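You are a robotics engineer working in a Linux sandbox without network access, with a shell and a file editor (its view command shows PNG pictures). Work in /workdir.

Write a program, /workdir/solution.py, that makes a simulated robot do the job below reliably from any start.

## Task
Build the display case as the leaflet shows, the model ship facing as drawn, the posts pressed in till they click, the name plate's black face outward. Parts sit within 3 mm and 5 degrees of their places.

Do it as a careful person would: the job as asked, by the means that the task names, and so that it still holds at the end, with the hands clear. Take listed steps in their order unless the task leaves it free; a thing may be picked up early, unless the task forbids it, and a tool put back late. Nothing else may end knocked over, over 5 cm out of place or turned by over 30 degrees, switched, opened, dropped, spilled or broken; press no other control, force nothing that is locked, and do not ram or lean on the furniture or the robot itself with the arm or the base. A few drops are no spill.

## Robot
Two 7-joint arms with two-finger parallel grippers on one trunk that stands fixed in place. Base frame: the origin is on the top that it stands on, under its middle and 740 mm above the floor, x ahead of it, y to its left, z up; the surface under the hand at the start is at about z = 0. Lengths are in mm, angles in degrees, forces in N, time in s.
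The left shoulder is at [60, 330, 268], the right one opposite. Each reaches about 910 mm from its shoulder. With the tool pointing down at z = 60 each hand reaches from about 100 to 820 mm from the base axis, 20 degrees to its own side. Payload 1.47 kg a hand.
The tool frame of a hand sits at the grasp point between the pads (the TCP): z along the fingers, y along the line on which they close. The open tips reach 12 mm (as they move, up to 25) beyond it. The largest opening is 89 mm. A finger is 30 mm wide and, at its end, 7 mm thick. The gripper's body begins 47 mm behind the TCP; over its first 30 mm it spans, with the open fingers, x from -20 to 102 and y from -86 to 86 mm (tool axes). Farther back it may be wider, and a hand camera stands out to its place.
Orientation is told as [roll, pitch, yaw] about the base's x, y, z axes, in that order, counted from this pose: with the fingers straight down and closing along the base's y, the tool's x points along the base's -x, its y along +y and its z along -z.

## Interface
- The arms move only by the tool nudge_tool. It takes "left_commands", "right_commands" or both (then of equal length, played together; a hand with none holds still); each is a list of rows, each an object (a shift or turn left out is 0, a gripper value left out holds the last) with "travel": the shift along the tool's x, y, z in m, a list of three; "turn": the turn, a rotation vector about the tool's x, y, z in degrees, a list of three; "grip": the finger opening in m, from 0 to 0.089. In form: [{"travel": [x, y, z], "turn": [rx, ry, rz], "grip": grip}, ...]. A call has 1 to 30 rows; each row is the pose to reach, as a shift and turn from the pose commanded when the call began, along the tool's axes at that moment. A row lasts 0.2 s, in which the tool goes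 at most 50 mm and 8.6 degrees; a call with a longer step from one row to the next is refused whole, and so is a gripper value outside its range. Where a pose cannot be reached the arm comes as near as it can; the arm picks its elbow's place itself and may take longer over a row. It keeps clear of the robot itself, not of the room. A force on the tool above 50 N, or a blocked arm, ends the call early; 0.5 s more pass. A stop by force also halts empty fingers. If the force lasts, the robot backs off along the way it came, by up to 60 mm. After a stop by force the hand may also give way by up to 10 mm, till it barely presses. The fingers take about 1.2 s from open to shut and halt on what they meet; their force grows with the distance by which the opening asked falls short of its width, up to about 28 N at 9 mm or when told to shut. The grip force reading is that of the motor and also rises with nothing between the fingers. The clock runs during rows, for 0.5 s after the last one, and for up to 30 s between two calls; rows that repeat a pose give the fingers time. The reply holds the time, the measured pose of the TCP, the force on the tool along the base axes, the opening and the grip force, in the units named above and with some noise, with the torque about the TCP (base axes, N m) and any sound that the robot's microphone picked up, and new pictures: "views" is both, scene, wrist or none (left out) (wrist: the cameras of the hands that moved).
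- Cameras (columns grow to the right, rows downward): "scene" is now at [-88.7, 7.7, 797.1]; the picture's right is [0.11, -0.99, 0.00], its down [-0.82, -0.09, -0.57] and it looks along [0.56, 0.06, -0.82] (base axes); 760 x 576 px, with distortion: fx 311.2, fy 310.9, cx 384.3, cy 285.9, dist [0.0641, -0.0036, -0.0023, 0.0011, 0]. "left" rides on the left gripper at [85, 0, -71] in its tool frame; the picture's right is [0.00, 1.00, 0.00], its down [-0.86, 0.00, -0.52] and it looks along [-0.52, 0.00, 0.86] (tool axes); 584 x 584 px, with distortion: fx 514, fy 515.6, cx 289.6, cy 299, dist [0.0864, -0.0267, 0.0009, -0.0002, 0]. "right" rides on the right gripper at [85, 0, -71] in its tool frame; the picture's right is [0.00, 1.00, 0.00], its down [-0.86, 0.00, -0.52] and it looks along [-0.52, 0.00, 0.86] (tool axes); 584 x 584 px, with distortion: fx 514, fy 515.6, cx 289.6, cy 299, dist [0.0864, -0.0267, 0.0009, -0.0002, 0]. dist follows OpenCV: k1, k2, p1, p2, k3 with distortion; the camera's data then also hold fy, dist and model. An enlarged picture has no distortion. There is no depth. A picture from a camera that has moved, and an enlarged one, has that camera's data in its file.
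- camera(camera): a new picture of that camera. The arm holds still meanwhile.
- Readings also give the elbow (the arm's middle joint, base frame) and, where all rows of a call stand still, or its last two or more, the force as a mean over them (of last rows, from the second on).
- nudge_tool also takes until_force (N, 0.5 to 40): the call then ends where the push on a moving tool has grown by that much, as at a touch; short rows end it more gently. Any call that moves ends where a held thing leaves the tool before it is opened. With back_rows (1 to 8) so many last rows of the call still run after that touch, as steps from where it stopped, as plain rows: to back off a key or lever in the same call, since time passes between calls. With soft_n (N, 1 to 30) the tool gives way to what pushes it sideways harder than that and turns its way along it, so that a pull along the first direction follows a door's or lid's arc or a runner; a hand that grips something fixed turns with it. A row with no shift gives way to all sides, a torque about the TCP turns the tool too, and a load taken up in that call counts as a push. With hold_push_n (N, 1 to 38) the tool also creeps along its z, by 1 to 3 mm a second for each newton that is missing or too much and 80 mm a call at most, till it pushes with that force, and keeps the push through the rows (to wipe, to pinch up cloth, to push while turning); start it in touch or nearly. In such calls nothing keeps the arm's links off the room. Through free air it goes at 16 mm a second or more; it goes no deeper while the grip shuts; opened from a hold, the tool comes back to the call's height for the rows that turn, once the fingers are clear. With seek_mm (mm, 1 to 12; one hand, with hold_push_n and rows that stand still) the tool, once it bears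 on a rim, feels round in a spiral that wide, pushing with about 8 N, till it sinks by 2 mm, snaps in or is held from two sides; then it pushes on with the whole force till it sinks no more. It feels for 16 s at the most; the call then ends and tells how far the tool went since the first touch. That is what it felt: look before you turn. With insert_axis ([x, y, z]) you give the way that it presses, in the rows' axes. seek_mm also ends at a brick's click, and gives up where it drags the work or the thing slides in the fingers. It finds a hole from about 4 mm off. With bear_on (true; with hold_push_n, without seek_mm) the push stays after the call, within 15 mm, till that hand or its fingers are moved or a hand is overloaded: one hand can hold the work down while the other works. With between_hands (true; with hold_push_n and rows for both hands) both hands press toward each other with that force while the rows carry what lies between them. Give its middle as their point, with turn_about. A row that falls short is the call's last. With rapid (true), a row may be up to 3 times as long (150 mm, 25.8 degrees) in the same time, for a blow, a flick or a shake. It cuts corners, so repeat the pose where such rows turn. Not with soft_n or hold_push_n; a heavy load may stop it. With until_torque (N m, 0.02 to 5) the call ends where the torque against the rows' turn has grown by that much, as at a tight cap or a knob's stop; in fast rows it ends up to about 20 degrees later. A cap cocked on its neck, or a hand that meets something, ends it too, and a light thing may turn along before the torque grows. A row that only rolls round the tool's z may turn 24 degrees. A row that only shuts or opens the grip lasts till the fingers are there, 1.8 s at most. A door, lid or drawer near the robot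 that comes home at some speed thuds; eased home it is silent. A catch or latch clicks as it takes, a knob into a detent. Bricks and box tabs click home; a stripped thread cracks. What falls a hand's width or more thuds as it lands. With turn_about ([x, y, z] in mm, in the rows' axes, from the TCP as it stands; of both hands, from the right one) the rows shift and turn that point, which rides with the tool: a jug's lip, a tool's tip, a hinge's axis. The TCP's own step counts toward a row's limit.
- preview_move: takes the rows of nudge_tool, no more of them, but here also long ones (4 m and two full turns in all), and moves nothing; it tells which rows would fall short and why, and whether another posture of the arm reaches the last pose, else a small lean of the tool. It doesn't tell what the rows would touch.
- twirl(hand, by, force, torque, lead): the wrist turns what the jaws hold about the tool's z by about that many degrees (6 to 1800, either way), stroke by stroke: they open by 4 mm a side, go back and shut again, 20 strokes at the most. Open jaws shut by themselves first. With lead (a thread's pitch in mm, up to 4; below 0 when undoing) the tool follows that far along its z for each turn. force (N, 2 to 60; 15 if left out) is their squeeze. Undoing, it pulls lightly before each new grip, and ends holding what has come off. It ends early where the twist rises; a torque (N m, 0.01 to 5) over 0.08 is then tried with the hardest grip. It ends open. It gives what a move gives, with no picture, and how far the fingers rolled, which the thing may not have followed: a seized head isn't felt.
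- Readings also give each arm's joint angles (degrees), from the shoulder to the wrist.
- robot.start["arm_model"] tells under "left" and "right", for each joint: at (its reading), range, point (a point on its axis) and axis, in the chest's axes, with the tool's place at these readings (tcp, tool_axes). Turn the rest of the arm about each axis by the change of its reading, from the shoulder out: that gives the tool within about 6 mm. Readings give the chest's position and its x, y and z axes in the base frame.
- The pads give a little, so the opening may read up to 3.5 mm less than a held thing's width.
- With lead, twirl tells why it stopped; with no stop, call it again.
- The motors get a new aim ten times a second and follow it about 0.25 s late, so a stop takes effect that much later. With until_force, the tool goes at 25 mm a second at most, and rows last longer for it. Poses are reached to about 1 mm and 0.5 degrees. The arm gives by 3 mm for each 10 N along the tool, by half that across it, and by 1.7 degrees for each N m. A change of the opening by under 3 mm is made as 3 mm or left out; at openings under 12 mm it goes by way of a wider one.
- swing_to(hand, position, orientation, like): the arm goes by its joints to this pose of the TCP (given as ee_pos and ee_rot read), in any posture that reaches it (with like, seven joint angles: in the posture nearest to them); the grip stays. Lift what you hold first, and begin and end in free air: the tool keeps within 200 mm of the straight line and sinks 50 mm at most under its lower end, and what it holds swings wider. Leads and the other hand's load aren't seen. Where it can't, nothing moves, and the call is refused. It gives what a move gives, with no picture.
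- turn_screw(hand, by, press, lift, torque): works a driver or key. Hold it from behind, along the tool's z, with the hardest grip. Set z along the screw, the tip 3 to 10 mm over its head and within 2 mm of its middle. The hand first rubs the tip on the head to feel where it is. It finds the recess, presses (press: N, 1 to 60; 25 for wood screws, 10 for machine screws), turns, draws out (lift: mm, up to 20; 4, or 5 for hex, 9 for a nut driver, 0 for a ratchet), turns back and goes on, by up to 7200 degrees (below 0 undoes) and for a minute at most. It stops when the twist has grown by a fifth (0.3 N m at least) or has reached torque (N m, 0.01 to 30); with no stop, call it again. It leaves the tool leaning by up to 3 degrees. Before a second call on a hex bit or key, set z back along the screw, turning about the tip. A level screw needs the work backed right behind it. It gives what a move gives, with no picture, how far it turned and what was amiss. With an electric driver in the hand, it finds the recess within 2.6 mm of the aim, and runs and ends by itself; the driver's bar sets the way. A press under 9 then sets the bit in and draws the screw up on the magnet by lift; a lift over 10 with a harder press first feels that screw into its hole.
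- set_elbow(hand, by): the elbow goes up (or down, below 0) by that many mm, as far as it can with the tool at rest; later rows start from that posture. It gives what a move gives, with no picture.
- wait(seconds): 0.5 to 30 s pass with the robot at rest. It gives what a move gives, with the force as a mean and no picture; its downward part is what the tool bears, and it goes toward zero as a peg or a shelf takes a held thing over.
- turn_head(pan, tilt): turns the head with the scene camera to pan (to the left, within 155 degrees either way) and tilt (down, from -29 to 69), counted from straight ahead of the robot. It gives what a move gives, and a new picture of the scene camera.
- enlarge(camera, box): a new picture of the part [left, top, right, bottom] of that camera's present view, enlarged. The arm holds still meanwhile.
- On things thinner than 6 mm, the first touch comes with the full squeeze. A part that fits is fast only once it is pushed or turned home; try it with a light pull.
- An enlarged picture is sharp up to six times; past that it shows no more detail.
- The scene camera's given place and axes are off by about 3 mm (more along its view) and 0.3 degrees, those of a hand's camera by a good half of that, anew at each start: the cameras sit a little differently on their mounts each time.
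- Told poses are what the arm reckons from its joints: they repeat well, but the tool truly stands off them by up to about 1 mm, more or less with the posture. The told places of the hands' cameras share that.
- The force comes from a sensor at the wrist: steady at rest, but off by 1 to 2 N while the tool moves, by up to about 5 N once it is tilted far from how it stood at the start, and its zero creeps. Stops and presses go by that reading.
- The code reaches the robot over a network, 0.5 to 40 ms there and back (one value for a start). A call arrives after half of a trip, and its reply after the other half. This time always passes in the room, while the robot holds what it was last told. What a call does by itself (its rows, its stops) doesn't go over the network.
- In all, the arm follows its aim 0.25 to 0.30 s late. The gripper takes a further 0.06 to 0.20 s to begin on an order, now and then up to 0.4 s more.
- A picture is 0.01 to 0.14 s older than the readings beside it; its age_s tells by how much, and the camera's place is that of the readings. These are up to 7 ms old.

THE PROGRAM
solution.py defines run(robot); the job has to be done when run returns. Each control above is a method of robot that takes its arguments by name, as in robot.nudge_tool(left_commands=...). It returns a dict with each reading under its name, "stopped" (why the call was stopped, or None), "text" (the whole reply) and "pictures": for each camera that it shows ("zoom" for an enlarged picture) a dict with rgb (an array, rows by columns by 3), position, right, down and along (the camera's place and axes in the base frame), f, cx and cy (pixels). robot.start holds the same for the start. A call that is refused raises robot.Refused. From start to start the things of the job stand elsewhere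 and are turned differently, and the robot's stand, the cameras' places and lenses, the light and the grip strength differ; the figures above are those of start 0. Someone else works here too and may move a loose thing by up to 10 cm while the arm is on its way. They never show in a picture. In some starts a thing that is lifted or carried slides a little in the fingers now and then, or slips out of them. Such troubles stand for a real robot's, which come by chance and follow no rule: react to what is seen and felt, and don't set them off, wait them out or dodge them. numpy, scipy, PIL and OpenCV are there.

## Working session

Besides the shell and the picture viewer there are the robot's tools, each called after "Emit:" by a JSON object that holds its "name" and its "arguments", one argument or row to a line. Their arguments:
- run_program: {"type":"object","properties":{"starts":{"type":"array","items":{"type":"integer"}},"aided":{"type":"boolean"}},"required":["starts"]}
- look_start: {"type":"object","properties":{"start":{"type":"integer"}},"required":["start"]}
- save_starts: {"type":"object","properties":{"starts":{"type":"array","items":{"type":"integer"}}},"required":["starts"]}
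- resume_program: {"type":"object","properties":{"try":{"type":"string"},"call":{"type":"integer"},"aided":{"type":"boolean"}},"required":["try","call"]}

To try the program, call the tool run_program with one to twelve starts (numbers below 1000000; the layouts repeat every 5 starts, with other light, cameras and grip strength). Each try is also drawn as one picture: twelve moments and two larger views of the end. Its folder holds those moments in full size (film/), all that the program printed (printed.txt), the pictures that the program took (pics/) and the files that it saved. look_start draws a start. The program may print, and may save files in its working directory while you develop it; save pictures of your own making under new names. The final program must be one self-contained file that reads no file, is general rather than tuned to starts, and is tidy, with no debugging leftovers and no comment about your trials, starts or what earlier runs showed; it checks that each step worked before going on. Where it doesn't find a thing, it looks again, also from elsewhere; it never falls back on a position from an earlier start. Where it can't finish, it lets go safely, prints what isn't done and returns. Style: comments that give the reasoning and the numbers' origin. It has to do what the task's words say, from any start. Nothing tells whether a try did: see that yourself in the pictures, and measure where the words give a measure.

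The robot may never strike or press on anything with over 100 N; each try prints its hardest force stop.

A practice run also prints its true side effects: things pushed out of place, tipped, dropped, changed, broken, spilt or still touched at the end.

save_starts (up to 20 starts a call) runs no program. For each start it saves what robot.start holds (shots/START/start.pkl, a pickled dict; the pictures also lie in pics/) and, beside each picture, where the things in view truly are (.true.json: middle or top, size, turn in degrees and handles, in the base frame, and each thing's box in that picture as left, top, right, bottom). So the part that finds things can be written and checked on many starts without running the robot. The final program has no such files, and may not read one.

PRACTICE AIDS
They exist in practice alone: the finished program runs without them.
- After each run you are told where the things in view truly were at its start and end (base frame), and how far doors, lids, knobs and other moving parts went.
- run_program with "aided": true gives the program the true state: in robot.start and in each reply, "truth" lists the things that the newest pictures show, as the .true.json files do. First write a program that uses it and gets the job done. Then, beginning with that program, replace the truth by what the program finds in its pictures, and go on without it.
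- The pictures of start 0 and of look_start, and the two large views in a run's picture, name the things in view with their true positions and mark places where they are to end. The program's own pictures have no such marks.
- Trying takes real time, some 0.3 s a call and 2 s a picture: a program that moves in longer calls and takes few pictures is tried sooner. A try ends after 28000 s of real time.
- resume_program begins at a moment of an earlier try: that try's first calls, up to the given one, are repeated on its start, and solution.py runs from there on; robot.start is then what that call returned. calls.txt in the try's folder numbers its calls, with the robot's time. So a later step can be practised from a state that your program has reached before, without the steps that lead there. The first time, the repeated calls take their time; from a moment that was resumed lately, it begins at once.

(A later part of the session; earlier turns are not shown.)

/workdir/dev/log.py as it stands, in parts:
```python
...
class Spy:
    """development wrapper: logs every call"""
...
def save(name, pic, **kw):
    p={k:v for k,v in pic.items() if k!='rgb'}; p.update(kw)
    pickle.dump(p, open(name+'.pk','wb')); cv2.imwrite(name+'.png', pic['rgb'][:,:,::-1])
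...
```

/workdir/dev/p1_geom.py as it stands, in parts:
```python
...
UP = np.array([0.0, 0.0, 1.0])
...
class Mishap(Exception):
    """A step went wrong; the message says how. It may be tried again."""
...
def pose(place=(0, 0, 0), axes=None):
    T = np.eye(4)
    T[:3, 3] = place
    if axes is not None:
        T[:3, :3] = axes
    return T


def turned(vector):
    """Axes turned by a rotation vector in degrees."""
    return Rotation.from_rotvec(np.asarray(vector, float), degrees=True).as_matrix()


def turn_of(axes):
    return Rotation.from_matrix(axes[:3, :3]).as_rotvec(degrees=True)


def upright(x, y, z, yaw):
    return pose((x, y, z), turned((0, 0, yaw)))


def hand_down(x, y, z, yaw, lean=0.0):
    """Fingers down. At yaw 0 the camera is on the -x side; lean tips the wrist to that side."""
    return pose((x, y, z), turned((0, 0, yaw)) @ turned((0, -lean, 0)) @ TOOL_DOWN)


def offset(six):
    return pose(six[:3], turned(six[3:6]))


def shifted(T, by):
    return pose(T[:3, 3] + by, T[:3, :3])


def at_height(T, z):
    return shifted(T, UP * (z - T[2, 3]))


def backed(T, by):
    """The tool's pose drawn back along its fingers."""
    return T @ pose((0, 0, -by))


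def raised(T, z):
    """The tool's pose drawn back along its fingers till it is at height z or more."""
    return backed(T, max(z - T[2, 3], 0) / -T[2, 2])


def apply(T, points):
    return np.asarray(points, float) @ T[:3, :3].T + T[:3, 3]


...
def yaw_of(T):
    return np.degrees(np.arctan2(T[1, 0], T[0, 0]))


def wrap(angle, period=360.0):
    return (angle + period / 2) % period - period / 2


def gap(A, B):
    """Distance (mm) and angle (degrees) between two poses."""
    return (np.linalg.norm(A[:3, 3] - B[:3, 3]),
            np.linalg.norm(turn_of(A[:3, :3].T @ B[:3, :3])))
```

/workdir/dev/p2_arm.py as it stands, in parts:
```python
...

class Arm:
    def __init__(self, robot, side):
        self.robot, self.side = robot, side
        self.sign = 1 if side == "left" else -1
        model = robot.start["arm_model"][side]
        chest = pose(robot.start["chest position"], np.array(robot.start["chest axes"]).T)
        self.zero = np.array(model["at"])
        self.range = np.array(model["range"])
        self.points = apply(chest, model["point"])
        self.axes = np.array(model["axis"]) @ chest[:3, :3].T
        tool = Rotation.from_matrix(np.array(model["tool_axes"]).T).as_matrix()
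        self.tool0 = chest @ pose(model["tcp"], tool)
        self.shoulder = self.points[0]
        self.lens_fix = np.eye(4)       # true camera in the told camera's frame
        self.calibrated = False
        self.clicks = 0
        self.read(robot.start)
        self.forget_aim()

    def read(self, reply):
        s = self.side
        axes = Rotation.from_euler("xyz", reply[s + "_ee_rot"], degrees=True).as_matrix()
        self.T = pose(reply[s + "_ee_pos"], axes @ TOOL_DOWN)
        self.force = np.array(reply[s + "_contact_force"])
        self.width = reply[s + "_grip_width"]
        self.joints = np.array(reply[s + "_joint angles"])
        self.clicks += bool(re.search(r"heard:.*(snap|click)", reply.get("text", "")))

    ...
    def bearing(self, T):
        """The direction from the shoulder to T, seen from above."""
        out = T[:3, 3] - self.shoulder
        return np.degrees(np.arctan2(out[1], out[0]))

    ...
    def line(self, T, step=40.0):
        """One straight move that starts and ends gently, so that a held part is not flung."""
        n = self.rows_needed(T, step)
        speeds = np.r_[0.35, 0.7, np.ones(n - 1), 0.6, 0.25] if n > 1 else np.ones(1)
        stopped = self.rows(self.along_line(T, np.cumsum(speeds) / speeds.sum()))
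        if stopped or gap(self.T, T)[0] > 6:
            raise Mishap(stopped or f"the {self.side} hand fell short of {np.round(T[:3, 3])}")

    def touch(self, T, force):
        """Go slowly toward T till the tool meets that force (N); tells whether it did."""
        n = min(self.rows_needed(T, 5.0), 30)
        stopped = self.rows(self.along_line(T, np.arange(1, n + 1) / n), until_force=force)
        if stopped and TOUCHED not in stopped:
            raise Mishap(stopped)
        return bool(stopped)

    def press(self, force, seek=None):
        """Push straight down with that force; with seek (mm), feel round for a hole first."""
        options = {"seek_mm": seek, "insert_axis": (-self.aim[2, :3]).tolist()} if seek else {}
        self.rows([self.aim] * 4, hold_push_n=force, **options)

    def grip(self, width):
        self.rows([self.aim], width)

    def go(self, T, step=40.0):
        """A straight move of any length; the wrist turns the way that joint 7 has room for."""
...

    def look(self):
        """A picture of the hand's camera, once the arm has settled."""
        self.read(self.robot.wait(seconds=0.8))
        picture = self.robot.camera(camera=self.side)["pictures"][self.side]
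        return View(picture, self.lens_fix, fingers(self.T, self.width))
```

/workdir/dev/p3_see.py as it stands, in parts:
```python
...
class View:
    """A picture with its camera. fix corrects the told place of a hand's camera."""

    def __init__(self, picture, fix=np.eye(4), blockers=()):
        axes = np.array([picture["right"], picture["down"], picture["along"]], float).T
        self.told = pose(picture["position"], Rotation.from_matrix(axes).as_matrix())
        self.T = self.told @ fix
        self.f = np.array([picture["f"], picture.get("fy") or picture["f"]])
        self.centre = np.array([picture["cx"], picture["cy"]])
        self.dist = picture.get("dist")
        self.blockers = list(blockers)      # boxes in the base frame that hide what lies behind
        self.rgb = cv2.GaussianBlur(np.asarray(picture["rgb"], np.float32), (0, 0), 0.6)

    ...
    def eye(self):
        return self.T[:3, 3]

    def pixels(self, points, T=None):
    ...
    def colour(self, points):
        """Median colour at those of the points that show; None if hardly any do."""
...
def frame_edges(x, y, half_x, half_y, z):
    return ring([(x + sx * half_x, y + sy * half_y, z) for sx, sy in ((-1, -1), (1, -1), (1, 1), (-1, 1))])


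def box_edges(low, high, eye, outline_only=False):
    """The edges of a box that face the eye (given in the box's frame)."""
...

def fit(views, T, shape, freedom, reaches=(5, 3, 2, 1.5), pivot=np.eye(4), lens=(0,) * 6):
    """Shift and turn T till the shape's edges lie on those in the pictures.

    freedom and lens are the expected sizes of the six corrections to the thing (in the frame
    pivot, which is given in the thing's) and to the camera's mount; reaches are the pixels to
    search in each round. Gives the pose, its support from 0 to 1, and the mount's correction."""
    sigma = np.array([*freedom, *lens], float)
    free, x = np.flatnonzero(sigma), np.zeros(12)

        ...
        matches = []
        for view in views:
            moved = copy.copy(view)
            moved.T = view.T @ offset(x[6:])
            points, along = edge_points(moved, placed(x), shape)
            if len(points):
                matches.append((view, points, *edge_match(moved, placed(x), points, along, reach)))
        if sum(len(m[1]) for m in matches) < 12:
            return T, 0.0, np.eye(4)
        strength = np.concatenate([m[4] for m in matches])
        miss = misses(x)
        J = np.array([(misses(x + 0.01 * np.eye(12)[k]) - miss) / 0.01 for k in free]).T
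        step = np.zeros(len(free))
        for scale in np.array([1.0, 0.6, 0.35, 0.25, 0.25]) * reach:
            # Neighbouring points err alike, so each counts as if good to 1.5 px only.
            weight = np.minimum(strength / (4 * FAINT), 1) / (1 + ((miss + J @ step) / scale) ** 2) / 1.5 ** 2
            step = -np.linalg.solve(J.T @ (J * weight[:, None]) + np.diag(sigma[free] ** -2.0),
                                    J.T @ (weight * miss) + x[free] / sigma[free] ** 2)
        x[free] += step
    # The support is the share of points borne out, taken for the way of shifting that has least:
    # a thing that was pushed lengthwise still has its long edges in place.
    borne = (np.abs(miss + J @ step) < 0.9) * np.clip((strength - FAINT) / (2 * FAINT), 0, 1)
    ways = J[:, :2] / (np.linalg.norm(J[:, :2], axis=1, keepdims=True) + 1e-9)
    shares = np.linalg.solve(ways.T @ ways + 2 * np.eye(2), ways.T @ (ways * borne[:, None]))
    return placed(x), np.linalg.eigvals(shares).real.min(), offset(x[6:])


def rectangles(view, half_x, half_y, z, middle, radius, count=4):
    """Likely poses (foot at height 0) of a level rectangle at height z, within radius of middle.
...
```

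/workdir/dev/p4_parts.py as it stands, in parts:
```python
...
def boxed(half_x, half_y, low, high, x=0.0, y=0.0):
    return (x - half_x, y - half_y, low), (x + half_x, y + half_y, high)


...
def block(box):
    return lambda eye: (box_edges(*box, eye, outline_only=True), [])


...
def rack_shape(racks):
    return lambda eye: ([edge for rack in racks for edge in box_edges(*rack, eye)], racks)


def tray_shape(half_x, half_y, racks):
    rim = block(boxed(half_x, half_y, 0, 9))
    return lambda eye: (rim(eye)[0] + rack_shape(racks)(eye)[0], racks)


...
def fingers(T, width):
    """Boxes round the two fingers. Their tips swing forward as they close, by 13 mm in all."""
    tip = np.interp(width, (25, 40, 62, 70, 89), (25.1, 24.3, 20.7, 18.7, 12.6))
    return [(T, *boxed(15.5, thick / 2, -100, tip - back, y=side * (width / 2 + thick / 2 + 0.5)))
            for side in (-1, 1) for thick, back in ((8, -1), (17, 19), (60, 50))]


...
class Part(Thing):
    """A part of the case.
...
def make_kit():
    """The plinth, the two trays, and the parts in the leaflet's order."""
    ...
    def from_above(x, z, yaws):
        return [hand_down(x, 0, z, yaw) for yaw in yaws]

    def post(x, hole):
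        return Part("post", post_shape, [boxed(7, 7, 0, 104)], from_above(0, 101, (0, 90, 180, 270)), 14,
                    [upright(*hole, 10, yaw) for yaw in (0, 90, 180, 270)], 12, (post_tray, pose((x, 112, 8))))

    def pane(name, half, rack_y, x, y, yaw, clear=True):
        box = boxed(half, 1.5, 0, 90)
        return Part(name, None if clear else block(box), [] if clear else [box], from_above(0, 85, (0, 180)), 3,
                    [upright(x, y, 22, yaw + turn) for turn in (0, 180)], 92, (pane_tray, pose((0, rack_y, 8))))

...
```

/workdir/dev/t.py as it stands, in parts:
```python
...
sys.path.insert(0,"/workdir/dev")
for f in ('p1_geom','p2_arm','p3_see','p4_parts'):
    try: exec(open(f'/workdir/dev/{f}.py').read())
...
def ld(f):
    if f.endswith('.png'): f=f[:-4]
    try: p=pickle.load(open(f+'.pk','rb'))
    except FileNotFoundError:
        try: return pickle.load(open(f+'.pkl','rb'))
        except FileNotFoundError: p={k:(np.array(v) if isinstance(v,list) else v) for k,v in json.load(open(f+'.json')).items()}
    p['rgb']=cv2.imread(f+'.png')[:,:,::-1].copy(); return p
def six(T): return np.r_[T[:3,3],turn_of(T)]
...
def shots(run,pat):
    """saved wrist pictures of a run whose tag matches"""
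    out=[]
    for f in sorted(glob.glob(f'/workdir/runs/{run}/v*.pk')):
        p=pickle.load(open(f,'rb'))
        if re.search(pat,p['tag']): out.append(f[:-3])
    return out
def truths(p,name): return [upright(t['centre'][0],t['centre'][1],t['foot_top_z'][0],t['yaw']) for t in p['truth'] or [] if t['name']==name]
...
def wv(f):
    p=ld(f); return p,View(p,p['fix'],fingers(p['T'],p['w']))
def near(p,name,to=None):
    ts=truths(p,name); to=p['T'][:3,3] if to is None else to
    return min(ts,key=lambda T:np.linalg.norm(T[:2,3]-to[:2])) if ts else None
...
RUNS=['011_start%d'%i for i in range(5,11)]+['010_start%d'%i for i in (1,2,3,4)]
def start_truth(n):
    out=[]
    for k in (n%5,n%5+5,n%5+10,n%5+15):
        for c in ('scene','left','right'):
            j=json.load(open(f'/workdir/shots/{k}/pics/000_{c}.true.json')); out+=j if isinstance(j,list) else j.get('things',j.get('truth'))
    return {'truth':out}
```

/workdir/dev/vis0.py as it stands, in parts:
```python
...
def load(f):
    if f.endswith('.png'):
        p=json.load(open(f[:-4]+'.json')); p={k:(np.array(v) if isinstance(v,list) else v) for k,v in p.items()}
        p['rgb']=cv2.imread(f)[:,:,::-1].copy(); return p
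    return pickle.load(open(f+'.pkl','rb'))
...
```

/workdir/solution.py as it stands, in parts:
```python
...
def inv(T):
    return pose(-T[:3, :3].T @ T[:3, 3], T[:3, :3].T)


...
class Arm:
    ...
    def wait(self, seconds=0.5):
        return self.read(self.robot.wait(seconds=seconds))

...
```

```bash
cd /workdir; cat > /tmp/a.py <<'E'
exec(open('/workdir/dev/t.py').read())
plinth,post_tray,pane_tray,parts=make_kit()
Ms=[inv(p['T'])@View(p).told for p in map(ld,shots('011_start8','.')[:30])]; M=pose((85,0,-71),Rotation.from_matrix([m[:3,:3] for m in Ms]).mean().as_matrix()); print(M,np.degrees(np.arcsin(M[2,1])))
def mk(f,mode,fix):
    p,v=wv(f); T=p['T']
    if mode=='B': v.told=T@M
    if mode=='C': v.told=pose(T[:3,3],v.told[:3,:3]@M[:3,:3].T)@M
    v.T=v.told@fix; return p,v
for r in RUNS[:6]:
  for mode in 'ABC':
    pv_=[mk(f,mode,np.eye(4)) for f in shots(r,'^cal$')[:3]]; P=near(pv_[0][0],'plinth')
    P,s,fix=fit([v for p,v in pv_],P,plinth_shape,(30,30,.1,.05,.05,20),(14,8,5,3,2,1.5),lens=(2,2,2,.2,.2,.2))
    o=[]
    for f in shots(r,'(carry|hover) model'):
        p,v=mk(f,mode,fix); T,s2,_=fit([v],P,plinth_shape,(5,5,0,0,0,3)); o.append('%s %.2f'%(six(inv(P)@T)[[0,1,5]],s2))
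    Ts=[];Y=[]
    for f in shots(r,'pick corner'):
        p,v=mk(f,mode,fix); T0=truths(start_truth(int(r[9:])),'post tray')[0]; T,s2,_=fit([v],T0,post_tray.shape,(5,5,.5,0,0,3)); Ts.append(np.r_[apply(T,(0,112,0)),yaw_of(T),s2])
    for f in shots(r,'(carry|hover) corner')[2:6]:
        p,v=mk(f,mode,fix); H=inv(hand_down(0,0,107,180)); hand=v.told@inv(M); T,s2,_=fit([v],hand@H,post_shape,(.7,.5,2,.3,1.5,.3),(6,4,2.5,1.5,1.5),pivot=inv(H)); Y.append((inv(hand)@T)[1,3])
    print(r[9:],mode,'%.2f'%s,six(fix)[:3],*o,'tray sd',np.std(Ts,0)[:4],'min %.2f'%np.min(Ts,0)[4],'y',np.array(Y).mean().round(2))
E
python3 /tmp/a.py
```

```text
[[ -0.    -0.86  -0.52  85.  ]
 [  1.    -0.    -0.     0.  ]
 [  0.    -0.52   0.86 -71.  ]
 [  0.     0.     0.     1.  ]] -31.124714759636397
5 A 0.88 [ 0.42  0.56 -0.95] [ 0.26 -0.04 -0.02] 0.14 [-0.11  0.06 -0.03] 0.56 tray sd [0.24 1.29 0.19 0.02] min 0.51 y 0.1
5 B 0.88 [ 0.77 -0.04 -0.59] [0.29 0.11 0.06] 0.14 [0.44 0.64 0.11] 0.58 tray sd [0.15 1.28 0.17 0.03] min 0.65 y 0.47
5 C 0.90 [ 0.78 -0.05 -0.62] [ 0.24  0.27 -0.02] 0.15 [0.31 0.58 0.03] 0.61 tray sd [0.13 1.34 0.2  0.02] min 0.54 y 0.33
6 A 0.85 [ 1.09  0.66 -0.51] [-0.43  0.44 -0.05] 0.06 [-0.17  0.34  0.02] 0.48 tray sd [0.15 0.13 0.13 0.04] min 0.68 y 0.12
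6 B 0.87 [0.98 0.71 0.34] [-0.1  -0.34  0.05] 0.08 [-0.01 -0.04  0.01] 0.52 tray sd [0.16 0.11 0.14 0.05] min 0.66 y 0.13
6 C 0.86 [0.97 0.55 0.29] [-0.72  0.12  0.  ] 0.06 [-0.14 -0.14  0.02] 0.48 tray sd [0.12 0.09 0.13 0.05] min 0.68 y 0.1
7 A 0.75 [-1.01  0.37 -3.83] [-0.42 -0.03  0.08] 0.81 [ 0.45 -0.14  0.07] 0.57 tray sd [0.23 1.54 0.41 0.04] min 0.45 y -0.91
7 B 0.83 [-0.74  0.05 -3.12] [-0.04  0.02  0.07] 0.81 [ 0.06  0.19 -0.03] 0.55 tray sd [0.18 1.57 0.54 0.06] min 0.00 y -0.61
7 C 0.75 [-0.36  0.22 -3.1 ] [-0.19 -0.19  0.02] 0.80 [ 0.04 -0.11  0.02] 0.55 tray sd [0.22 1.76 0.47 0.05] min 0.28 y -0.46
8 A 0.98 [ 0.46  1.23 -2.27] [-0.55  0.11 -0.04] 0.08 [-1.83  0.36 -0.02] 0.58 tray sd [0.43 0.33 0.27 0.02] min 0.77 y -0.03
8 B 0.86 [-0.27  0.8  -1.36] [0.02 0.02 0.02] 0.06 [-1.94 -0.27 -0.05] 0.58 tray sd [0.46 0.25 0.2  0.04] min 0.66 y -0.43
8 C 0.94 [-0.26  0.97 -1.43] [-0.96  0.02  0.01] 0.06 [-1.58 -0.08 -0.01] 0.58 tray sd [0.44 0.23 0.2  0.02] min 0.78 y -0.46
9 A 0.96 [-1.24  0.81 -4.58] [ 0.77 -0.14 -0.06] 0.06 [ 2.43 -0.09 -0.13] 0.56 tray sd [0.16 1.54 0.32 0.06] min 0.68 y -0.32
9 B 0.96 [-1.22  0.2  -3.91] [ 0.93 -0.05 -0.08] 0.08 [ 2.54 -0.18 -0.08] 0.59 tray sd [0.3  1.75 0.33 0.03] min 0.69 y -0.03
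9 C 0.96 [-1.2   0.27 -3.91] [ 0.75  0.12 -0.05] 0.06 [ 2.43 -0.09 -0.09] 0.59 tray sd [0.29 1.75 0.33 0.05] min 0.69 y -0.16
10 A 0.99 [-0.17 -0.1  -0.26] [ 0.84 -0.1  -0.01] 0.06 [ 0.52  0.11 -0.02] 0.11 tray sd [0.17 1.38 0.3  0.06] min 0.62 y -0.41
10 B 0.80 [ 0.49 -0.14  0.58] [-0.7  -0.21 -0.03] 0.04 [ 2.96  0.04 -0.06] 0.65 tray sd [0.3  1.53 0.45 0.06] min 0.52 y 0.12
10 C 0.97 [ 0.27 -0.18  0.54] [-0.7  -0.13 -0.03] 0.04 [ 0.61 -0.02 -0.1 ] 0.11 tray sd [0.22 1.49 0.41 0.06] min 0.61 y -0.07
```

```bash
cd /workdir; cat > /tmp/a.py <<'E'
exec(open('/workdir/dev/t.py').read())
for n in range(0,20,2):
    class R: start=pickle.load(open(f'/workdir/shots/{n}/start.pkl','rb'))
    o=[]
    for s in ('left','right'):
        A=Arm(R,s); v=View(R.start['pictures'][s]); C=inv(A.T)@v.told; o.append('%s tilt %.2f f %.0f'%(C[:3,3].round(1),np.degrees(np.arcsin(C[2,1])),v.f[0]))
    print(n,*o)
E
python3 /tmp/a.py
```

```text
0 [ 84.9  -0.3 -70.2] tilt -31.10 f 514 [ 86.    0.2 -70.5] tilt -31.14 f 514
2 [ 84.9   0.5 -70.4] tilt -31.04 f 514 [ 85.   -1.1 -70.4] tilt -31.03 f 514
4 [ 84.8   0.  -70.2] tilt -31.06 f 514 [ 85.   -0.6 -70.7] tilt -31.05 f 514
6 [ 84.8  -0.2 -70.5] tilt -31.14 f 514 [ 85.9   0.5 -70.7] tilt -31.09 f 514
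8 [ 84.4   0.1 -70.2] tilt -31.18 f 514 [ 85.3  -1.1 -70.5] tilt -31.26 f 514
10 [ 85.4   0.2 -70.2] tilt -31.16 f 514 [ 84.2   0.  -70.5] tilt -31.15 f 514
12 [ 85.1   0.1 -70.2] tilt -31.10 f 514 [ 85.5   0.4 -70.5] tilt -31.11 f 514
14 [ 84.6  -0.3 -69.9] tilt -31.17 f 514 [ 86.1   0.2 -70.3] tilt -31.22 f 514
16 [ 85.5   0.1 -70.5] tilt -31.09 f 514 [ 84.3   0.5 -70.5] tilt -31.09 f 514
18 [ 85.1  -0.6 -70.2] tilt -31.23 f 514 [ 85.9   1.1 -70.5] tilt -31.25 f 514
```

```bash
cd /workdir; python3 - <<'E'
s=open('dev/p2_arm.py').read()
a=s.index("    def look(self):")
s=s[:a]+'''    def look(self):
        """A picture of the hand's camera, once the arm has settled.

        The camera's told place lies up to 1 mm beside where the TCP's reading puts it. Moves go by
        the latter, so the place is taken from it; the camera's axes are the finer ones."""
        self.read(self.robot.wait(seconds=0.8))
        view = View(self.robot.camera(camera=self.side)["pictures"][self.side])
        self.T = pose(self.T[:3, 3], view.T[:3, :3] @ MOUNT[:3, :3].T)
        view.T = self.T @ self.mount
        view.blockers = fingers(self.T, self.width)
        return view


'''
s=s.replace("        self.lens_fix = np.eye(4)       # true camera in the told camera's frame\n","        self.mount = MOUNT\n")
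s=s.replace("\n\n\nclass Arm:","\nMOUNT = pose((85, 0, -70.7), turned((0, -31.13, 0)) @ turned((0, 0, 90)))     # a hand's camera, nominally\n\n\nclass Arm:")
open('dev/p2_arm.py','w').write(s)
s=open('dev/p3_see.py').read()
s=s.replace('''"""A picture with its camera. fix corrects the told place of a hand's camera."""''','"""A picture with its camera."""')
s=s.replace("picture, fix=np.eye(4), blockers=()):","picture):").replace("self.told = pose(","self.T = pose(").replace("        self.T = self.told @ fix\n","").replace("list(blockers)      #","[]      #")
s=s.replace("lens=(0,) * 6):","lens=(0,) * 6, trust=0.0):")
s=s.replace("""Gives the pose, its support from 0 to 1, and the mount's correction.\"\"\"""","""Gives the pose, its support from 0 to 1, and the mount's correction.
    trust is the support that counts for a way of shifting of which the pictures show nothing.\"\"\"""")
s=s.replace("            return T, 0.0, np.eye(4)","            return T, trust, np.eye(4)")
s=s.replace("ways.T @ (ways * borne[:, None]))","ways.T @ (ways * borne[:, None]) + 2 * trust * np.eye(2))")
open('dev/p3_see.py','w').write(s)
s=open('dev/p4_parts.py').read()
s=s.replace('''    rim = block(boxed(half_x, half_y, 0, 9))
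    return lambda eye: (rim(eye)[0] + rack_shape(racks)(eye)[0], racks)
''','''    """The rim is only 3 mm thick; with both its edges in the shape, neither is taken for the other."""
    def shape(eye):
        rim = box_edges(*boxed(half_x, half_y, 0, 9), eye, outline_only=True)
        rim += frame_edges(0, 0, half_x - 3, half_y - 3, 9)
        return rim + rack_shape(racks)(eye)[0], racks
    return shape
''')
s=s.replace('''        box = boxed(half, 1.5, 0, 90)
        return Part(name, None if clear else block(box), [] if clear else [box], from_above''','''        """The hand's camera sees a held pane only edge-on, so it has no shape and goes by its rack."""
        return Part(name, None, [] if clear else [boxed(half, 1.5, 0, 90)], from_above''')
s=s.replace("from_above(0, 101, (0, 90, 180, 270)), 14","from_above(0, 101, (90, 270)), 14")
open('dev/p4_parts.py','w').write(s)
s=open('dev/t.py').read()
s=s.replace("p=ld(f); return p,View(p,p['fix'],fingers(p['T'],p['w']))","""p=ld(f); v=View(p)
    v.T=v.T@p['fix'] if 'fix' in p else p['cam']
    v.blockers=fingers(p['T'],p['w']); return p,v""").replace("'p4_parts')","'p4_parts','p5_job')")
open('dev/t.py','w').write(s)
E
cat > dev/p5_job.py <<'E'
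# ---------------------------------------------------------------- the job

SURE, FAIR = 0.55, 0.3      # support of a fit that needs no second thought, and the least that counts
PADS = pose((0, 0, 10))     # the middle of the pads' contact, about which a held part tips


def outlook(hand, point, height):
    """A pose at this height, turned like hand, that has the point in clear view.

    The camera sees from 2 degrees off the fingers' direction to 37, where the fingertips begin."""
    T = hand_down(0, 0, height, yaw_of(hand) + 180)
    eye, ray = apply(T, MOUNT[:3, 3]), T[:3, :3] @ turned((0, -22, 0)) @ UP
    return shifted(T, point - eye - ray * (point[2] - eye[2]) / ray[2])


class Builder:
    def __init__(self, robot):
        self.robot = robot
        self.arms = [Arm(robot, "left"), Arm(robot, "right")]
        self.arm = None         # the arm that is out over the table; the other one is parked
        self.plinth, self.post_tray, self.pane_tray, self.parts = make_kit()

    @property
    def held(self):
        return next((part for part in self.parts if self.arm and part.holder is self.arm), None)

    # -- finding things

    def loaded_shape(self, thing):
        """The thing's shape, hidden where the parts that stand in it are in the way."""
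        load = [np.sort(apply(part.local, box), axis=0) + [[-1.5], [1.5]]
                for part in self.parts if part.holder is thing for box in part.solids]

        def shape(eye):
            edges, solids = thing.shape(eye)
            return edges, solids + load
        return shape

    def settle(self, thing, view, T, shifts=(0, -2.5, 2.5)):
        """The best fit of a standing thing near T, and its support."""
        shape, freedom = self.loaded_shape(thing), (5, 5, thing.give, 0, 0, 3)
        return max((fit([view], T @ pose((x, y, 0)), shape, freedom)[:2] for x in shifts for y in shifts),
                   key=lambda found: found[1])

    def search(self, thing, view, middle, radius):
        """The best fit of a standing thing within radius of middle, and its support."""
        half_x, half_y, x, z = thing.top
        foot = 3.0 if isinstance(thing, Part) else 0.0      # on the table or on a tray's 5 mm floor
        found = [(0.0, np.eye(4), 0.0)]
        for rough in rectangles(view, half_x, half_y, foot + z, middle, radius):
            for turn in (0, 180):
                T, support = self.settle(thing, view, rough @ upright(0, 0, foot, turn) @ pose((-x, 0, 0)), (0,))
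                marks = fit([view], T, thing.marks, (0.3, 0.3, 0, 0, 0, 0.1), (1.5,))[1] if thing.marks else 0
                as_before = thing.T is not None and gap(T, thing.T)[1] < 45
                found.append((support + 0.5 * marks + 0.03 * as_before, T, support))
        return self.settle(thing, view, max(found, key=lambda f: f[0])[1])

    def scene(self, close_on=None, radius=0.0):
        """The scene camera's picture, or the part of it that shows radius mm round a point."""
        view = View(self.robot.camera(camera="scene")["pictures"]["scene"])
        if close_on is None:
            return view
        size = np.array(view.rgb.shape[1::-1])
        half = min(radius * view.f[0] / np.linalg.norm(close_on - view.eye) * 1.2, size.min() / 2)
        middle = np.clip(view.pixels(close_on), half, size - half)
        box = [int(edge) for edge in (*(middle - half), *(middle + half))]
        return View(self.robot.enlarge(camera="scene", box=box)["pictures"]["zoom"])

    def survey(self, thing, middle, radius):
        """Find a thing with the scene camera, turning the head if the present view fails."""
        if self.arm:
            self.park(self.arm)
        size = np.hypot(*thing.top[:2])
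        toward = np.degrees(np.arctan2(middle[1], middle[0]))
        for pan in (None, toward, toward + 30, toward - 30):
            if pan is not None:
                self.robot.turn_head(pan=float(pan), tilt=55.0)
            # A wide search is only rough; a second one in an enlarged picture confirms it.
            T, support = self.search(thing, self.scene(middle if radius < 300 else None, radius + size), middle, radius)
            if support > FAIR:
                T, support = self.search(thing, self.scene(T[:3, 3], size + 40), T[:3, 3], 25)
            if support > FAIR:
                thing.holder, thing.local = None, T
                return
        raise Mishap(f"the {thing.name} is nowhere to be seen")

    def look(self):
        """A picture of the working hand's camera; a held part's pose is brought up to date by it."""
        view, part = self.arm.look(), self.held
        if part:
            self.follow(part, view)
            view.blockers += [(part.T, np.array(low) - 2, np.array(high) + 2) for low, high in part.solids]
        return view

    def follow(self, part, view):
        """Fit the held part: it may have slid down between the pads, or tipped about them."""
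        if part.shape is None:
            return
        freedom = (0.7, 0.5, 2, 0.3, 2, 2 if part.name == "lid" else 0.3)      # the lid's knob is round

        def fitted(slid, tipped):
            local = PADS @ offset((0, 0, slid, 0, tipped, 0)) @ inv(PADS) @ part.local
            T, support, _ = fit([view], self.arm.T @ local, part.shape, freedom, (6, 4, 2.5, 1.5, 1.5), inv(local) @ PADS)
            return inv(self.arm.T) @ T, support - 0.004 * (abs(slid) + abs(tipped))

        local, support = fitted(0, 0)
        if support < SURE:
            local, support = max((fitted(slid, tipped) for slid in range(-2, 16, 2) for tipped in range(-6, 7, 2)),
                                 key=lambda found: found[1])
        if support > FAIR:
            part.local = local

    def locate(self, thing, hand, at, height):
        """Look at the thing from above, with its point at in clear view, and take its pose from that.

        Someone may have moved it by 100 mm; then it is sought, and looked at anew."""
        for _ in range(5):
            self.travel(outlook(hand, apply(thing.T, at), height), height)
            view = self.look()
            T, support = self.settle(thing, view, thing.T)
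            if support < SURE:
                T, support = max((T, support), self.search(thing, view, thing.T[:3, 3], 125), key=lambda f: f[1])
            if support < FAIR:
                self.survey(thing, thing.T[:3, 3], 200)
                continue
            moved, angle = gap(T, thing.T)
            thing.local = T
            if moved < 15 and angle < 10:
                return view
        raise Mishap(f"the {thing.name} is not seen clearly")

    def still_there(self, thing, view):
        """Whether a closer picture, which shows only a part of the thing, agrees with its pose."""
        T, support, _ = fit([view], thing.T, self.loaded_shape(thing), (0.3, 0.3, 0.3, 0, 0, 0.1), (3, 2, 1.5), trust=1.0)
        if support > SURE and gap(T, thing.T)[0] < 1.0:
            thing.local = at_height(T, thing.T[2, 3])
        return support > FAIR

    def calibrate(self):
        """Find the hand camera's true mount, which is off by up to 4 mm.

        The hand turns over the plinth: an error of the mount turns with it, the plinth does not."""
        arm, plinth = self.arm, self.plinth
        for _ in range(3):
            ahead = arm.bearing(plinth.T) + 180
            hands = [hand_down(*plinth.T[:2, 3], 200, ahead + turn) for turn in (-110, 0, 110)]
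            views = [self.locate(plinth, hand, (0, 0, 22), 200) for hand in hands]
            T, support, fix = fit(views, plinth.T, self.loaded_shape(plinth), (30, 30, 0.1, 0.05, 0.05, 20),
                                  (14, 8, 5, 3, 2, 1.5), lens=(2, 2, 2, 0.2, 0.2, 0.2))
            if support > SURE:
                plinth.local = upright(*T[:2, 3], 0, yaw_of(T))
                arm.mount, arm.calibrated = arm.mount @ fix, True
                return
        raise Mishap(f"the {arm.side} hand's views of the plinth do not agree")

    # -- moving about

    def travel(self, T, height):
        """Go to T: straight if it is near, else out along the fingers to height, across, and in."""
        arm = self.arm
        out, over = raised(arm.aim, height), raised(T, height)
        if np.linalg.norm((out - over)[:2, 3]) > 10 or gap(out, over)[1] > 8:
            arm.go(out)
            arm.go(over)
        arm.go(T)

    def park(self, arm):
        """Out to the side, clear of the other arm and of the scene camera's view."""
        arm.go(raised(arm.aim, 200))
        T = hand_down(450, arm.sign * 420, 330, 180)
        if self.held and arm is self.arm:
            arm.go(at_height(arm.aim, max(arm.z, self.held.clear)))
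            arm.go(T)
        else:
            self.swing(arm, T)

    @staticmethod
    def swing(arm, T):
        """A swing may sag by 50 mm, so it starts where the fingers would still clear the case."""
        arm.go(hand_down(*arm.aim[:2, 3], max(arm.z, 225), yaw_of(arm.aim) + 180))
        arm.swing(T)

    def plan(self, part):
        """The arm, the grasp and the seat: what is in easy reach, by the arm at work if it is near enough."""
        def cost(choice):
            arm, grasp, seat = choice
            ends = [part.T @ grasp, self.plinth.T @ seat @ grasp]
            poses = ends + [raised(T, part.clear) for T in ends]
            poses += [outlook(T, at, max(part.clear, 225)) for T, at in zip(ends, (part.T[:3, 3], self.plinth.T[:3, 3]))]
            reach = max(np.linalg.norm((T[:3, 3] - arm.shoulder)[:2]) for T in ends)
            twist = sum(abs(wrap(yaw_of(T) - arm.bearing(T))) for T in ends)
            return 50 * max(12 - min(map(arm.ease, poses)), 0) + reach - 100 * (arm is self.arm) + twist / 10

        return min(((arm, grasp, seat) for arm in self.arms for grasp in part.grasps for seat in part.seats), key=cost)

    def take_turn(self, arm):
        if self.arm is not arm:
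            if self.arm:
                self.park(self.arm)
            self.arm = arm
        if not arm.calibrated:
            self.calibrate()

    # -- the steps for one part

    def pick(self, part, grasp):
        arm, stand = self.arm, part.holder or part
        height = max(part.clear, 225)
        arm.grip(part.opening)
        self.swing(arm, outlook(part.T @ grasp, part.T[:3, 3], height))
        self.locate(stand, part.T @ grasp, (inv(stand.T) @ part.T)[:3, 3], height)
        self.travel(backed(part.T @ grasp, 45), part.clear)
        view = self.look()
        T = part.T
        if part.shape:
            if part.holder:
                view.blockers += [(stand.T, *rack) for rack in stand.shape(UP)[1]]
            T, support, _ = fit([view], T, part.shape, (1.5, 1.5, part.give, 0.2, 0.2, 1))
            if support < FAIR:
                raise Mishap(f"the {part.name} is not where it was")
        elif not self.still_there(stand, view):
            raise Mishap(f"the {stand.name} is not where it was")
        else:
            T = part.T
        if part.name == "name plate" and not self.black_face_shows(T, view):
            part.local = part.local @ upright(0, 0, 0, 180)
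            raise Mishap("the name plate's black face is on the other side")
        G = T @ grasp
        arm.line(backed(G, 40))
        if arm.touch(G, 8) and gap(arm.T, G)[0] > 3:
            raise Mishap(f"the fingers met something on the way to the {part.name}")
        arm.grip(0)
        if abs(arm.width - part.width) > 2:
            raise Mishap(f"the fingers closed to {arm.width} mm, not on the {part.name}")
        # The pads centre the part and square it to them; only its place along them is as found.
        off = inv(arm.T) @ G
        part.holder, part.local = arm, offset((off[0, 3], 0, off[2, 3], 0, turn_of(off)[1], 0)) @ inv(grasp)
        arm.line(shifted(arm.aim, 20 * UP), step=8)

    @staticmethod
    def black_face_shows(T, view):
        """The label fills the plate's upper half. Brass has some 70 % more red than blue in the sum of both."""
        red, _, blue = view.colour(apply(T, [(x, -1.5, z) for x in range(-26, 27, 2) for z in (13, 15, 17, 19, 21)]))
        return (red - blue) / (red + blue + 10) < 0.4

    def seated(self, part, seat):
        """The hand's pose that has the held part in its seat."""
        return self.plinth.T @ seat @ inv(part.local)

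    def carry(self, part, seat):
        """Bring the part to 4 mm over its seat's mouth."""
        arm = self.arm
        for _ in range(3):
            self.locate(self.plinth, self.seated(part, seat), (0, 0, 22), max(part.clear, 225))
            # The leaning hand comes in along its fingers, under the lid's edge; 25 mm leave room for a slide.
            self.travel(backed(shifted(self.seated(part, seat), UP * (part.depth + 4)), 25), part.clear)
            if self.still_there(self.plinth, self.look()):
                break
        arm.touch(shifted(self.seated(part, seat), UP * (part.depth + 4)), 4)

    def sink(self, part, seat):
        """Lower the part till it bears; gives how far over its seat it has stopped.

        A part that lands on a mouth's bevel is led in by it under a somewhat firmer push."""
        goal = self.seated(part, seat)
        for force in (5, 8, 12):
            self.arm.touch(shifted(goal, -4 * UP), force)
            if self.arm.z - goal[2, 3] < 2:
                break
        return self.arm.z - goal[2, 3]

    def insert(self, part, seat):
        arm, clicks = self.arm, self.arm.clicks
        short = self.sink(part, seat)
        if part.shape is None:
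            # A pane that went most of the way is in its grooves; if it stops early, it has slid.
            if short > 30:
                raise Mishap(f"the {part.name} does not enter its grooves")
            return short < 2
        for feel in (False, True):
            if short > 2:
                if feel:
                    arm.press(10, seek=4)
                self.look()
                short = arm.z - self.seated(part, seat)[2, 3]
        if short > 2.5:
            raise Mishap(f"the {part.name} stops {short:.0f} mm over its seat")
        if part.name == "post":
            for force in (14, 18, 22):
                if arm.clicks == clicks:
                    arm.press(force)
            return arm.clicks > clicks
        return True

    def release(self, part, seat):
        arm = self.arm
        arm.grip(part.opening)
        part.holder, part.local = self.plinth, seat
        arm.line(backed(arm.aim, 45), step=15)

    def press_home(self, part):
        """Press on the part's top with the shut fingertips, which also tells its height."""
        arm, clicks = self.arm, self.arm.clicks
        top = 104 if part.name == "post" else 90
        T = hand_down(*apply(part.T, (0, 0, top + 25.1)), yaw_of(arm.aim) + 180)
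        arm.go(at_height(arm.aim, T[2, 3] + 35))
        arm.grip(0)
        arm.go(shifted(T, 35 * UP))
        arm.touch(shifted(T, -4 * UP), 6)
        if part.name == "post":
            for force in (16, 22, 30):
                if arm.clicks == clicks:
                    arm.press(force)
        over = arm.z - T[2, 3]
        arm.line(shifted(arm.aim, 20 * UP), step=15)
        if abs(over) > 2.5 or (part.name == "post" and arm.clicks == clicks):
            raise Mishap(f"the {part.name} does not go home")

    def inspect(self, part):
        """See that a part sits in its seat; the task allows 3 mm and 5 degrees."""
        view = self.locate(self.plinth, self.arm.aim, (0, 0, 22), 225)
        T, support, _ = fit([view], part.T, part.shape, (2, 2, 1, 1, 1, 2))
        far, angle = gap(T, part.T)
        if support < FAIR or far > 2.5 or angle > 4:
            raise Mishap(f"the {part.name} is not seen in its seat")

    def fit_in(self, part):
        if not self.held:
            arm, grasp, self.seat = self.plan(part)
            self.take_turn(arm)
            self.pick(part, grasp)
        self.carry(part, self.seat)
        home = self.insert(part, self.seat)
        self.release(part, self.seat)
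        if not home:
            self.press_home(part)
        if part.name in ("ship", "lid", "name plate"):
            self.inspect(part)

    def recover(self, part):
        """Get into a state from which the part can be tried again."""
        arm = self.arm
        if self.held and abs(arm.width - part.width) < 2:
            arm.go(shifted(arm.aim, UP * min(part.depth + 5, max(part.clear - arm.z, 0))), step=10)
            return
        if self.held or part.holder is self.plinth:
            raise Mishap("lost")
        arm.grip(part.opening)
        arm.go(raised(arm.aim, part.clear))

    def build(self):
        for arm in self.arms:
            arm.go(at_height(arm.aim, 340))     # over the leaflet, which is 265 mm high
            self.park(arm)
        for thing in (self.plinth, self.post_tray, self.pane_tray):
            self.survey(thing, np.array([480.0, 0, 0]), 650)
        for part in self.parts:
            for tries_left in reversed(range(5)):
                try:
                    if part.T is None:
                        self.survey(part, self.post_tray.T[:3, 3], 220)
                    self.fit_in(part)
                    break
                except Mishap as mishap:
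                    print(f"{part.name}: {mishap}")
                    if not tries_left:
                        raise
                    self.recover(part)
        self.park(self.arm)


def run(robot):
    builder = Builder(robot)
    try:
        builder.build()
    except Mishap as mishap:
        print("Not done:", mishap)
E
cat > dev/tail.py <<'E'

# ======== development logging, not part of the final program
def _dev():
    import functools
    S={}
    def note(*a): S['r'].note(*a)
    def rem(*a): S['r'].f.write('#  '+' '.join(str(x) for x in a)+'\n')
    def wrapm(cls,name,before=None,after=None):
        if not hasattr(cls,name): return
        fn=getattr(cls,name)
        def w(self,*a,**k):
            if before: before(self,*a,**k)
            r=fn(self,*a,**k)
            if after: after(r,self,*a,**k)
            return r
        setattr(cls,name,w)
    B=Builder
    for n in ('pick','carry','insert','press_home','inspect','recover','survey','find_lost','stand_up','set_down'):
        wrapm(B,n,lambda s,p,*a,n=n,**k: note(n+' '+p.name))
    wrapm(B,'calibrate',lambda s: note('cal'),lambda r,s: rem('caled',six(inv(MOUNT)@s.arm.mount),six(s.plinth.T)))
    def looked(v,A):
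        R=S['r']; save('v%03d'%R.n,list(R.last['pictures'].values())[0],T=A.T,w=A.width,cam=v.T,truth=R.last.get('truth'),tag=R.tag,
                       world={p.name+str(i):p.T for i,p in enumerate([S['b'].plinth,S['b'].post_tray,S['b'].pane_tray,*S['b'].parts])})
    wrapm(Arm,'look',None,looked)
    def scened(v,s,*a,**k): R=S['r']; save('s%03d'%R.n,list(R.last['pictures'].values())[0],truth=R.last.get('truth'),tag=R.tag)
    wrapm(B,'scene',None,scened)
    wrapm(B,'search',None,lambda r,s,t,*a: rem('SEARCH',t.name,six(r[0]),'%.2f'%r[1]))
    def settled(r,s,t,v,T,sh=None):
        if sh is None: rem('settle',t.name,np.round(np.array(six(inv(T)@r[0]))[[0,1,2,5]],1).tolist(),'%.2f'%r[1])
    wrapm(B,'settle',None,settled)
    def fb(s,p,v): S['H']=p.local; S['fits']=[]
    def fa(r,s,p,v):
        if p.shape: rem('follow',p.name,np.round(p.local[:3,3]-S['H'][:3,3],1).tolist(),np.round(turn_of(p.local@inv(S['H'])),1).tolist(),'%.2f'%S['fits'][0],'best %.2f'%max(S['fits']))
    wrapm(B,'follow',fb,fa)
    global fit
    f0=fit
    def f1(*a,**k):
        r=f0(*a,**k); S.setdefault('fits',[]).append(r[1]); import sys; c=sys._getframe(1).f_code.co_name
        if c in('still_there','pick','inspect','calibrate','refine'): rem('fit',c,np.round(six(inv(a[1])@r[0]),1).tolist(),'%.2f'%r[1])
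        return r
    fit=f1
    wrapm(B,'sink',None,lambda r,*a,**k: rem('short %.1f'%r))
    wrapm(B,'__init__',None,lambda r,s,*a: S.__setitem__('b',s))
    wrapm(B,'recover',lambda s,p,*a: rem('MISHAP',__import__('sys').exc_info()[1]))
    global run
    r0=run
    def run(robot):
        S['r']=Spy(robot); t=time.process_time(); r0(S['r']); rem('cpu %.0f'%(time.process_time()-t))
_dev()
E
cat > dev/mk <<'E'
#!/bin/bash
# dev/mk [final]
cd /workdir/dev
if [ "$1" = final ]; then cat p0_doc.py p1_geom.py p2_arm.py p3_see.py p4_parts.py p5_job.py > ../solution.py
else cat p1_geom.py p2_arm.py p3_see.py p4_parts.py p5_job.py log.py tail.py > ../solution.py; fi
cd ..; python3 -c "import solution"; python3 -m pyflakes solution.py 2>/dev/null; rm -rf __pycache__
E
chmod +x dev/mk; printf '\n\n' >> dev/p3_see.py; dev/mk; python3 -c "
exec(open('dev/t.py').read()); print(MOUNT, yaw_of(hand_down(0,0,0,30)), outlook(hand_down(0,0,0,30),np.array([0,0,22.]),225))"
```

```text
[[  0.    -0.86  -0.52  85.  ]
 [  1.     0.     0.     0.  ]
 [  0.    -0.52   0.86 -70.7 ]
 [  0.     0.     0.     1.  ]] -150.0 [[ -0.87  -0.5    0.   -22.15]
 [ -0.5    0.87   0.   -12.79]
 [  0.     0.    -1.   225.  ]
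 [  0.     0.     0.     1.  ]]
```

Emit:
{"name": "run_program", "arguments": {
  "starts": [11,12],
  "aided": true
}}

```text
start 11: the program ran to its end; ended at 186 s after 123 calls; force stops 0; side effects: none; picture: runs/012_start11/film.png
truly, at the start (base frame, mm): plinth middle [480.0, 190.0, 11.0], turned 42.0 degrees; star backdrop middle [194.0, 50.0, 53.0], turned 56.0 degrees; wide pane middle [230.0, 26.0, 53.0], turned 56.0 degrees; narrow pane middle [265.0, 2.0, 53.0], turned 56.0 degrees; narrow pane middle [301.0, -22.0, 53.0], turned 56.0 degrees; name plate middle [337.0, -46.0, 20.0], turned 56.0 degrees; model ship middle [699.0, 302.0, 35.0], turned 48.0 degrees; case lid middle [619.0, 373.0, 20.0], turned 48.0 degrees; corner post middle [499.0, 384.0, 60.0], turned 48.0 degrees; corner post middle [531.0, 420.0, 60.0], turned 48.0 degrees; corner post middle [564.0, 456.0, 60.0], turned 48.0 degrees; corner post middle [596.0, 491.0, 60.0], turned 48.0 degrees; display case leaflet middle [322.0, 489.0, 133.0], turned 55.0 degrees; pane tray middle [265.0, 2.0, 11.0], turned 56.0 degrees; post tray middle [630.0, 363.0, 10.0], turned 48.0 degrees
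truly, at the end (base frame, mm): plinth middle [480.0, 190.0, 11.0], turned 42.0 degrees; star backdrop middle [194.0, 50.0, 53.0], turned 56.0 degrees; wide pane middle [230.0, 26.0, 53.0], turned 56.0 degrees; narrow pane middle [265.0, 2.0, 53.0], turned 56.0 degrees; narrow pane middle [301.0, -22.0, 53.0], turned 56.0 degrees; name plate middle [337.0, -46.0, 20.0], turned 56.0 degrees; model ship middle [476.0, 196.0, 46.0], turned 42.0 degrees; case lid middle [619.0, 373.0, 20.0], turned 48.0 degrees; corner post middle [401.0, 185.0, 62.0], turned 42.0 degrees; corner post middle [493.0, 268.0, 62.0], turned 42.0 degrees; corner post middle [564.0, 456.0, 60.0], turned 48.0 degrees; corner post middle [596.0, 491.0, 60.0], turned 48.0 degrees; post tray middle [630.0, 363.0, 10.0], turned 48.0 degrees; display case leaflet middle [322.0, 489.0, 133.0], turned 55.0 degrees; pane tray middle [265.0, 2.0, 11.0], turned 56.0 degrees
post: the left hand fell short of [493. 268. 168.]
Not done: lost

start 12: the program ran to its end; ended at 132 s after 90 calls; force stops 0; side effects: none; picture: runs/012_start12/film.png
truly, at the start (base frame, mm): plinth middle [447.0, 121.0, 11.0], turned 74.0 degrees; star backdrop middle [350.0, -102.0, 53.0], turned 91.0 degrees; wide pane middle [393.0, -102.0, 53.0], turned 91.0 degrees; narrow pane middle [436.0, -101.0, 53.0], turned 91.0 degrees; narrow pane middle [479.0, -101.0, 53.0], turned 91.0 degrees; name plate middle [522.0, -100.0, 20.0], turned 91.0 degrees; model ship middle [526.0, 362.0, 35.0], turned 89.0 degrees; case lid middle [418.0, 362.0, 20.0], turned 89.0 degrees; corner post middle [322.0, 291.0, 60.0], turned 89.0 degrees; corner post middle [322.0, 339.0, 60.0], turned 89.0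 degrees; corner post middle [323.0, 387.0, 60.0], turned 89.0 degrees; corner post middle [323.0, 435.0, 60.0], turned 89.0 degrees; pane tray middle [435.0, -101.0, 11.0], turned 91.0 degrees; post tray middle [434.0, 362.0, 10.0], turned 89.0 degrees; display case leaflet middle [165.0, -9.0, 133.0], turned 90.0 degrees
truly, at the end (base frame, mm): plinth middle [447.0, 121.0, 11.0], turned 74.0 degrees; star backdrop middle [350.0, -102.0, 53.0], turned 91.0 degrees; wide pane middle [393.0, -102.0, 53.0], turned 91.0 degrees; narrow pane middle [436.0, -101.0, 53.0], turned 91.0 degrees; narrow pane middle [479.0, -101.0, 53.0], turned 91.0 degrees; name plate middle [522.0, -100.0, 20.0], turned 91.0 degrees; model ship middle [441.0, 123.0, 46.0], turned 74.0 degrees; case lid middle [418.0, 362.0, 20.0], turned 89.0 degrees; corner post middle [383.0, 75.0, 62.0], turned 74.0 degrees; corner post middle [322.0, 339.0, 60.0], turned 89.0 degrees; corner post middle [323.0, 387.0, 60.0], turned 89.0 degrees; corner post middle [323.0, 435.0, 60.0], turned 89.0 degrees; pane tray middle [435.0, -101.0, 11.0], turned 91.0 degrees; display case leaflet middle [165.0, -9.0, 133.0], turned 90.0 degrees; post tray middle [434.0, 362.0, 10.0], turned 89.0 degrees
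post: the left hand fell short of [385.  74. 155.]
Not done: lost
```

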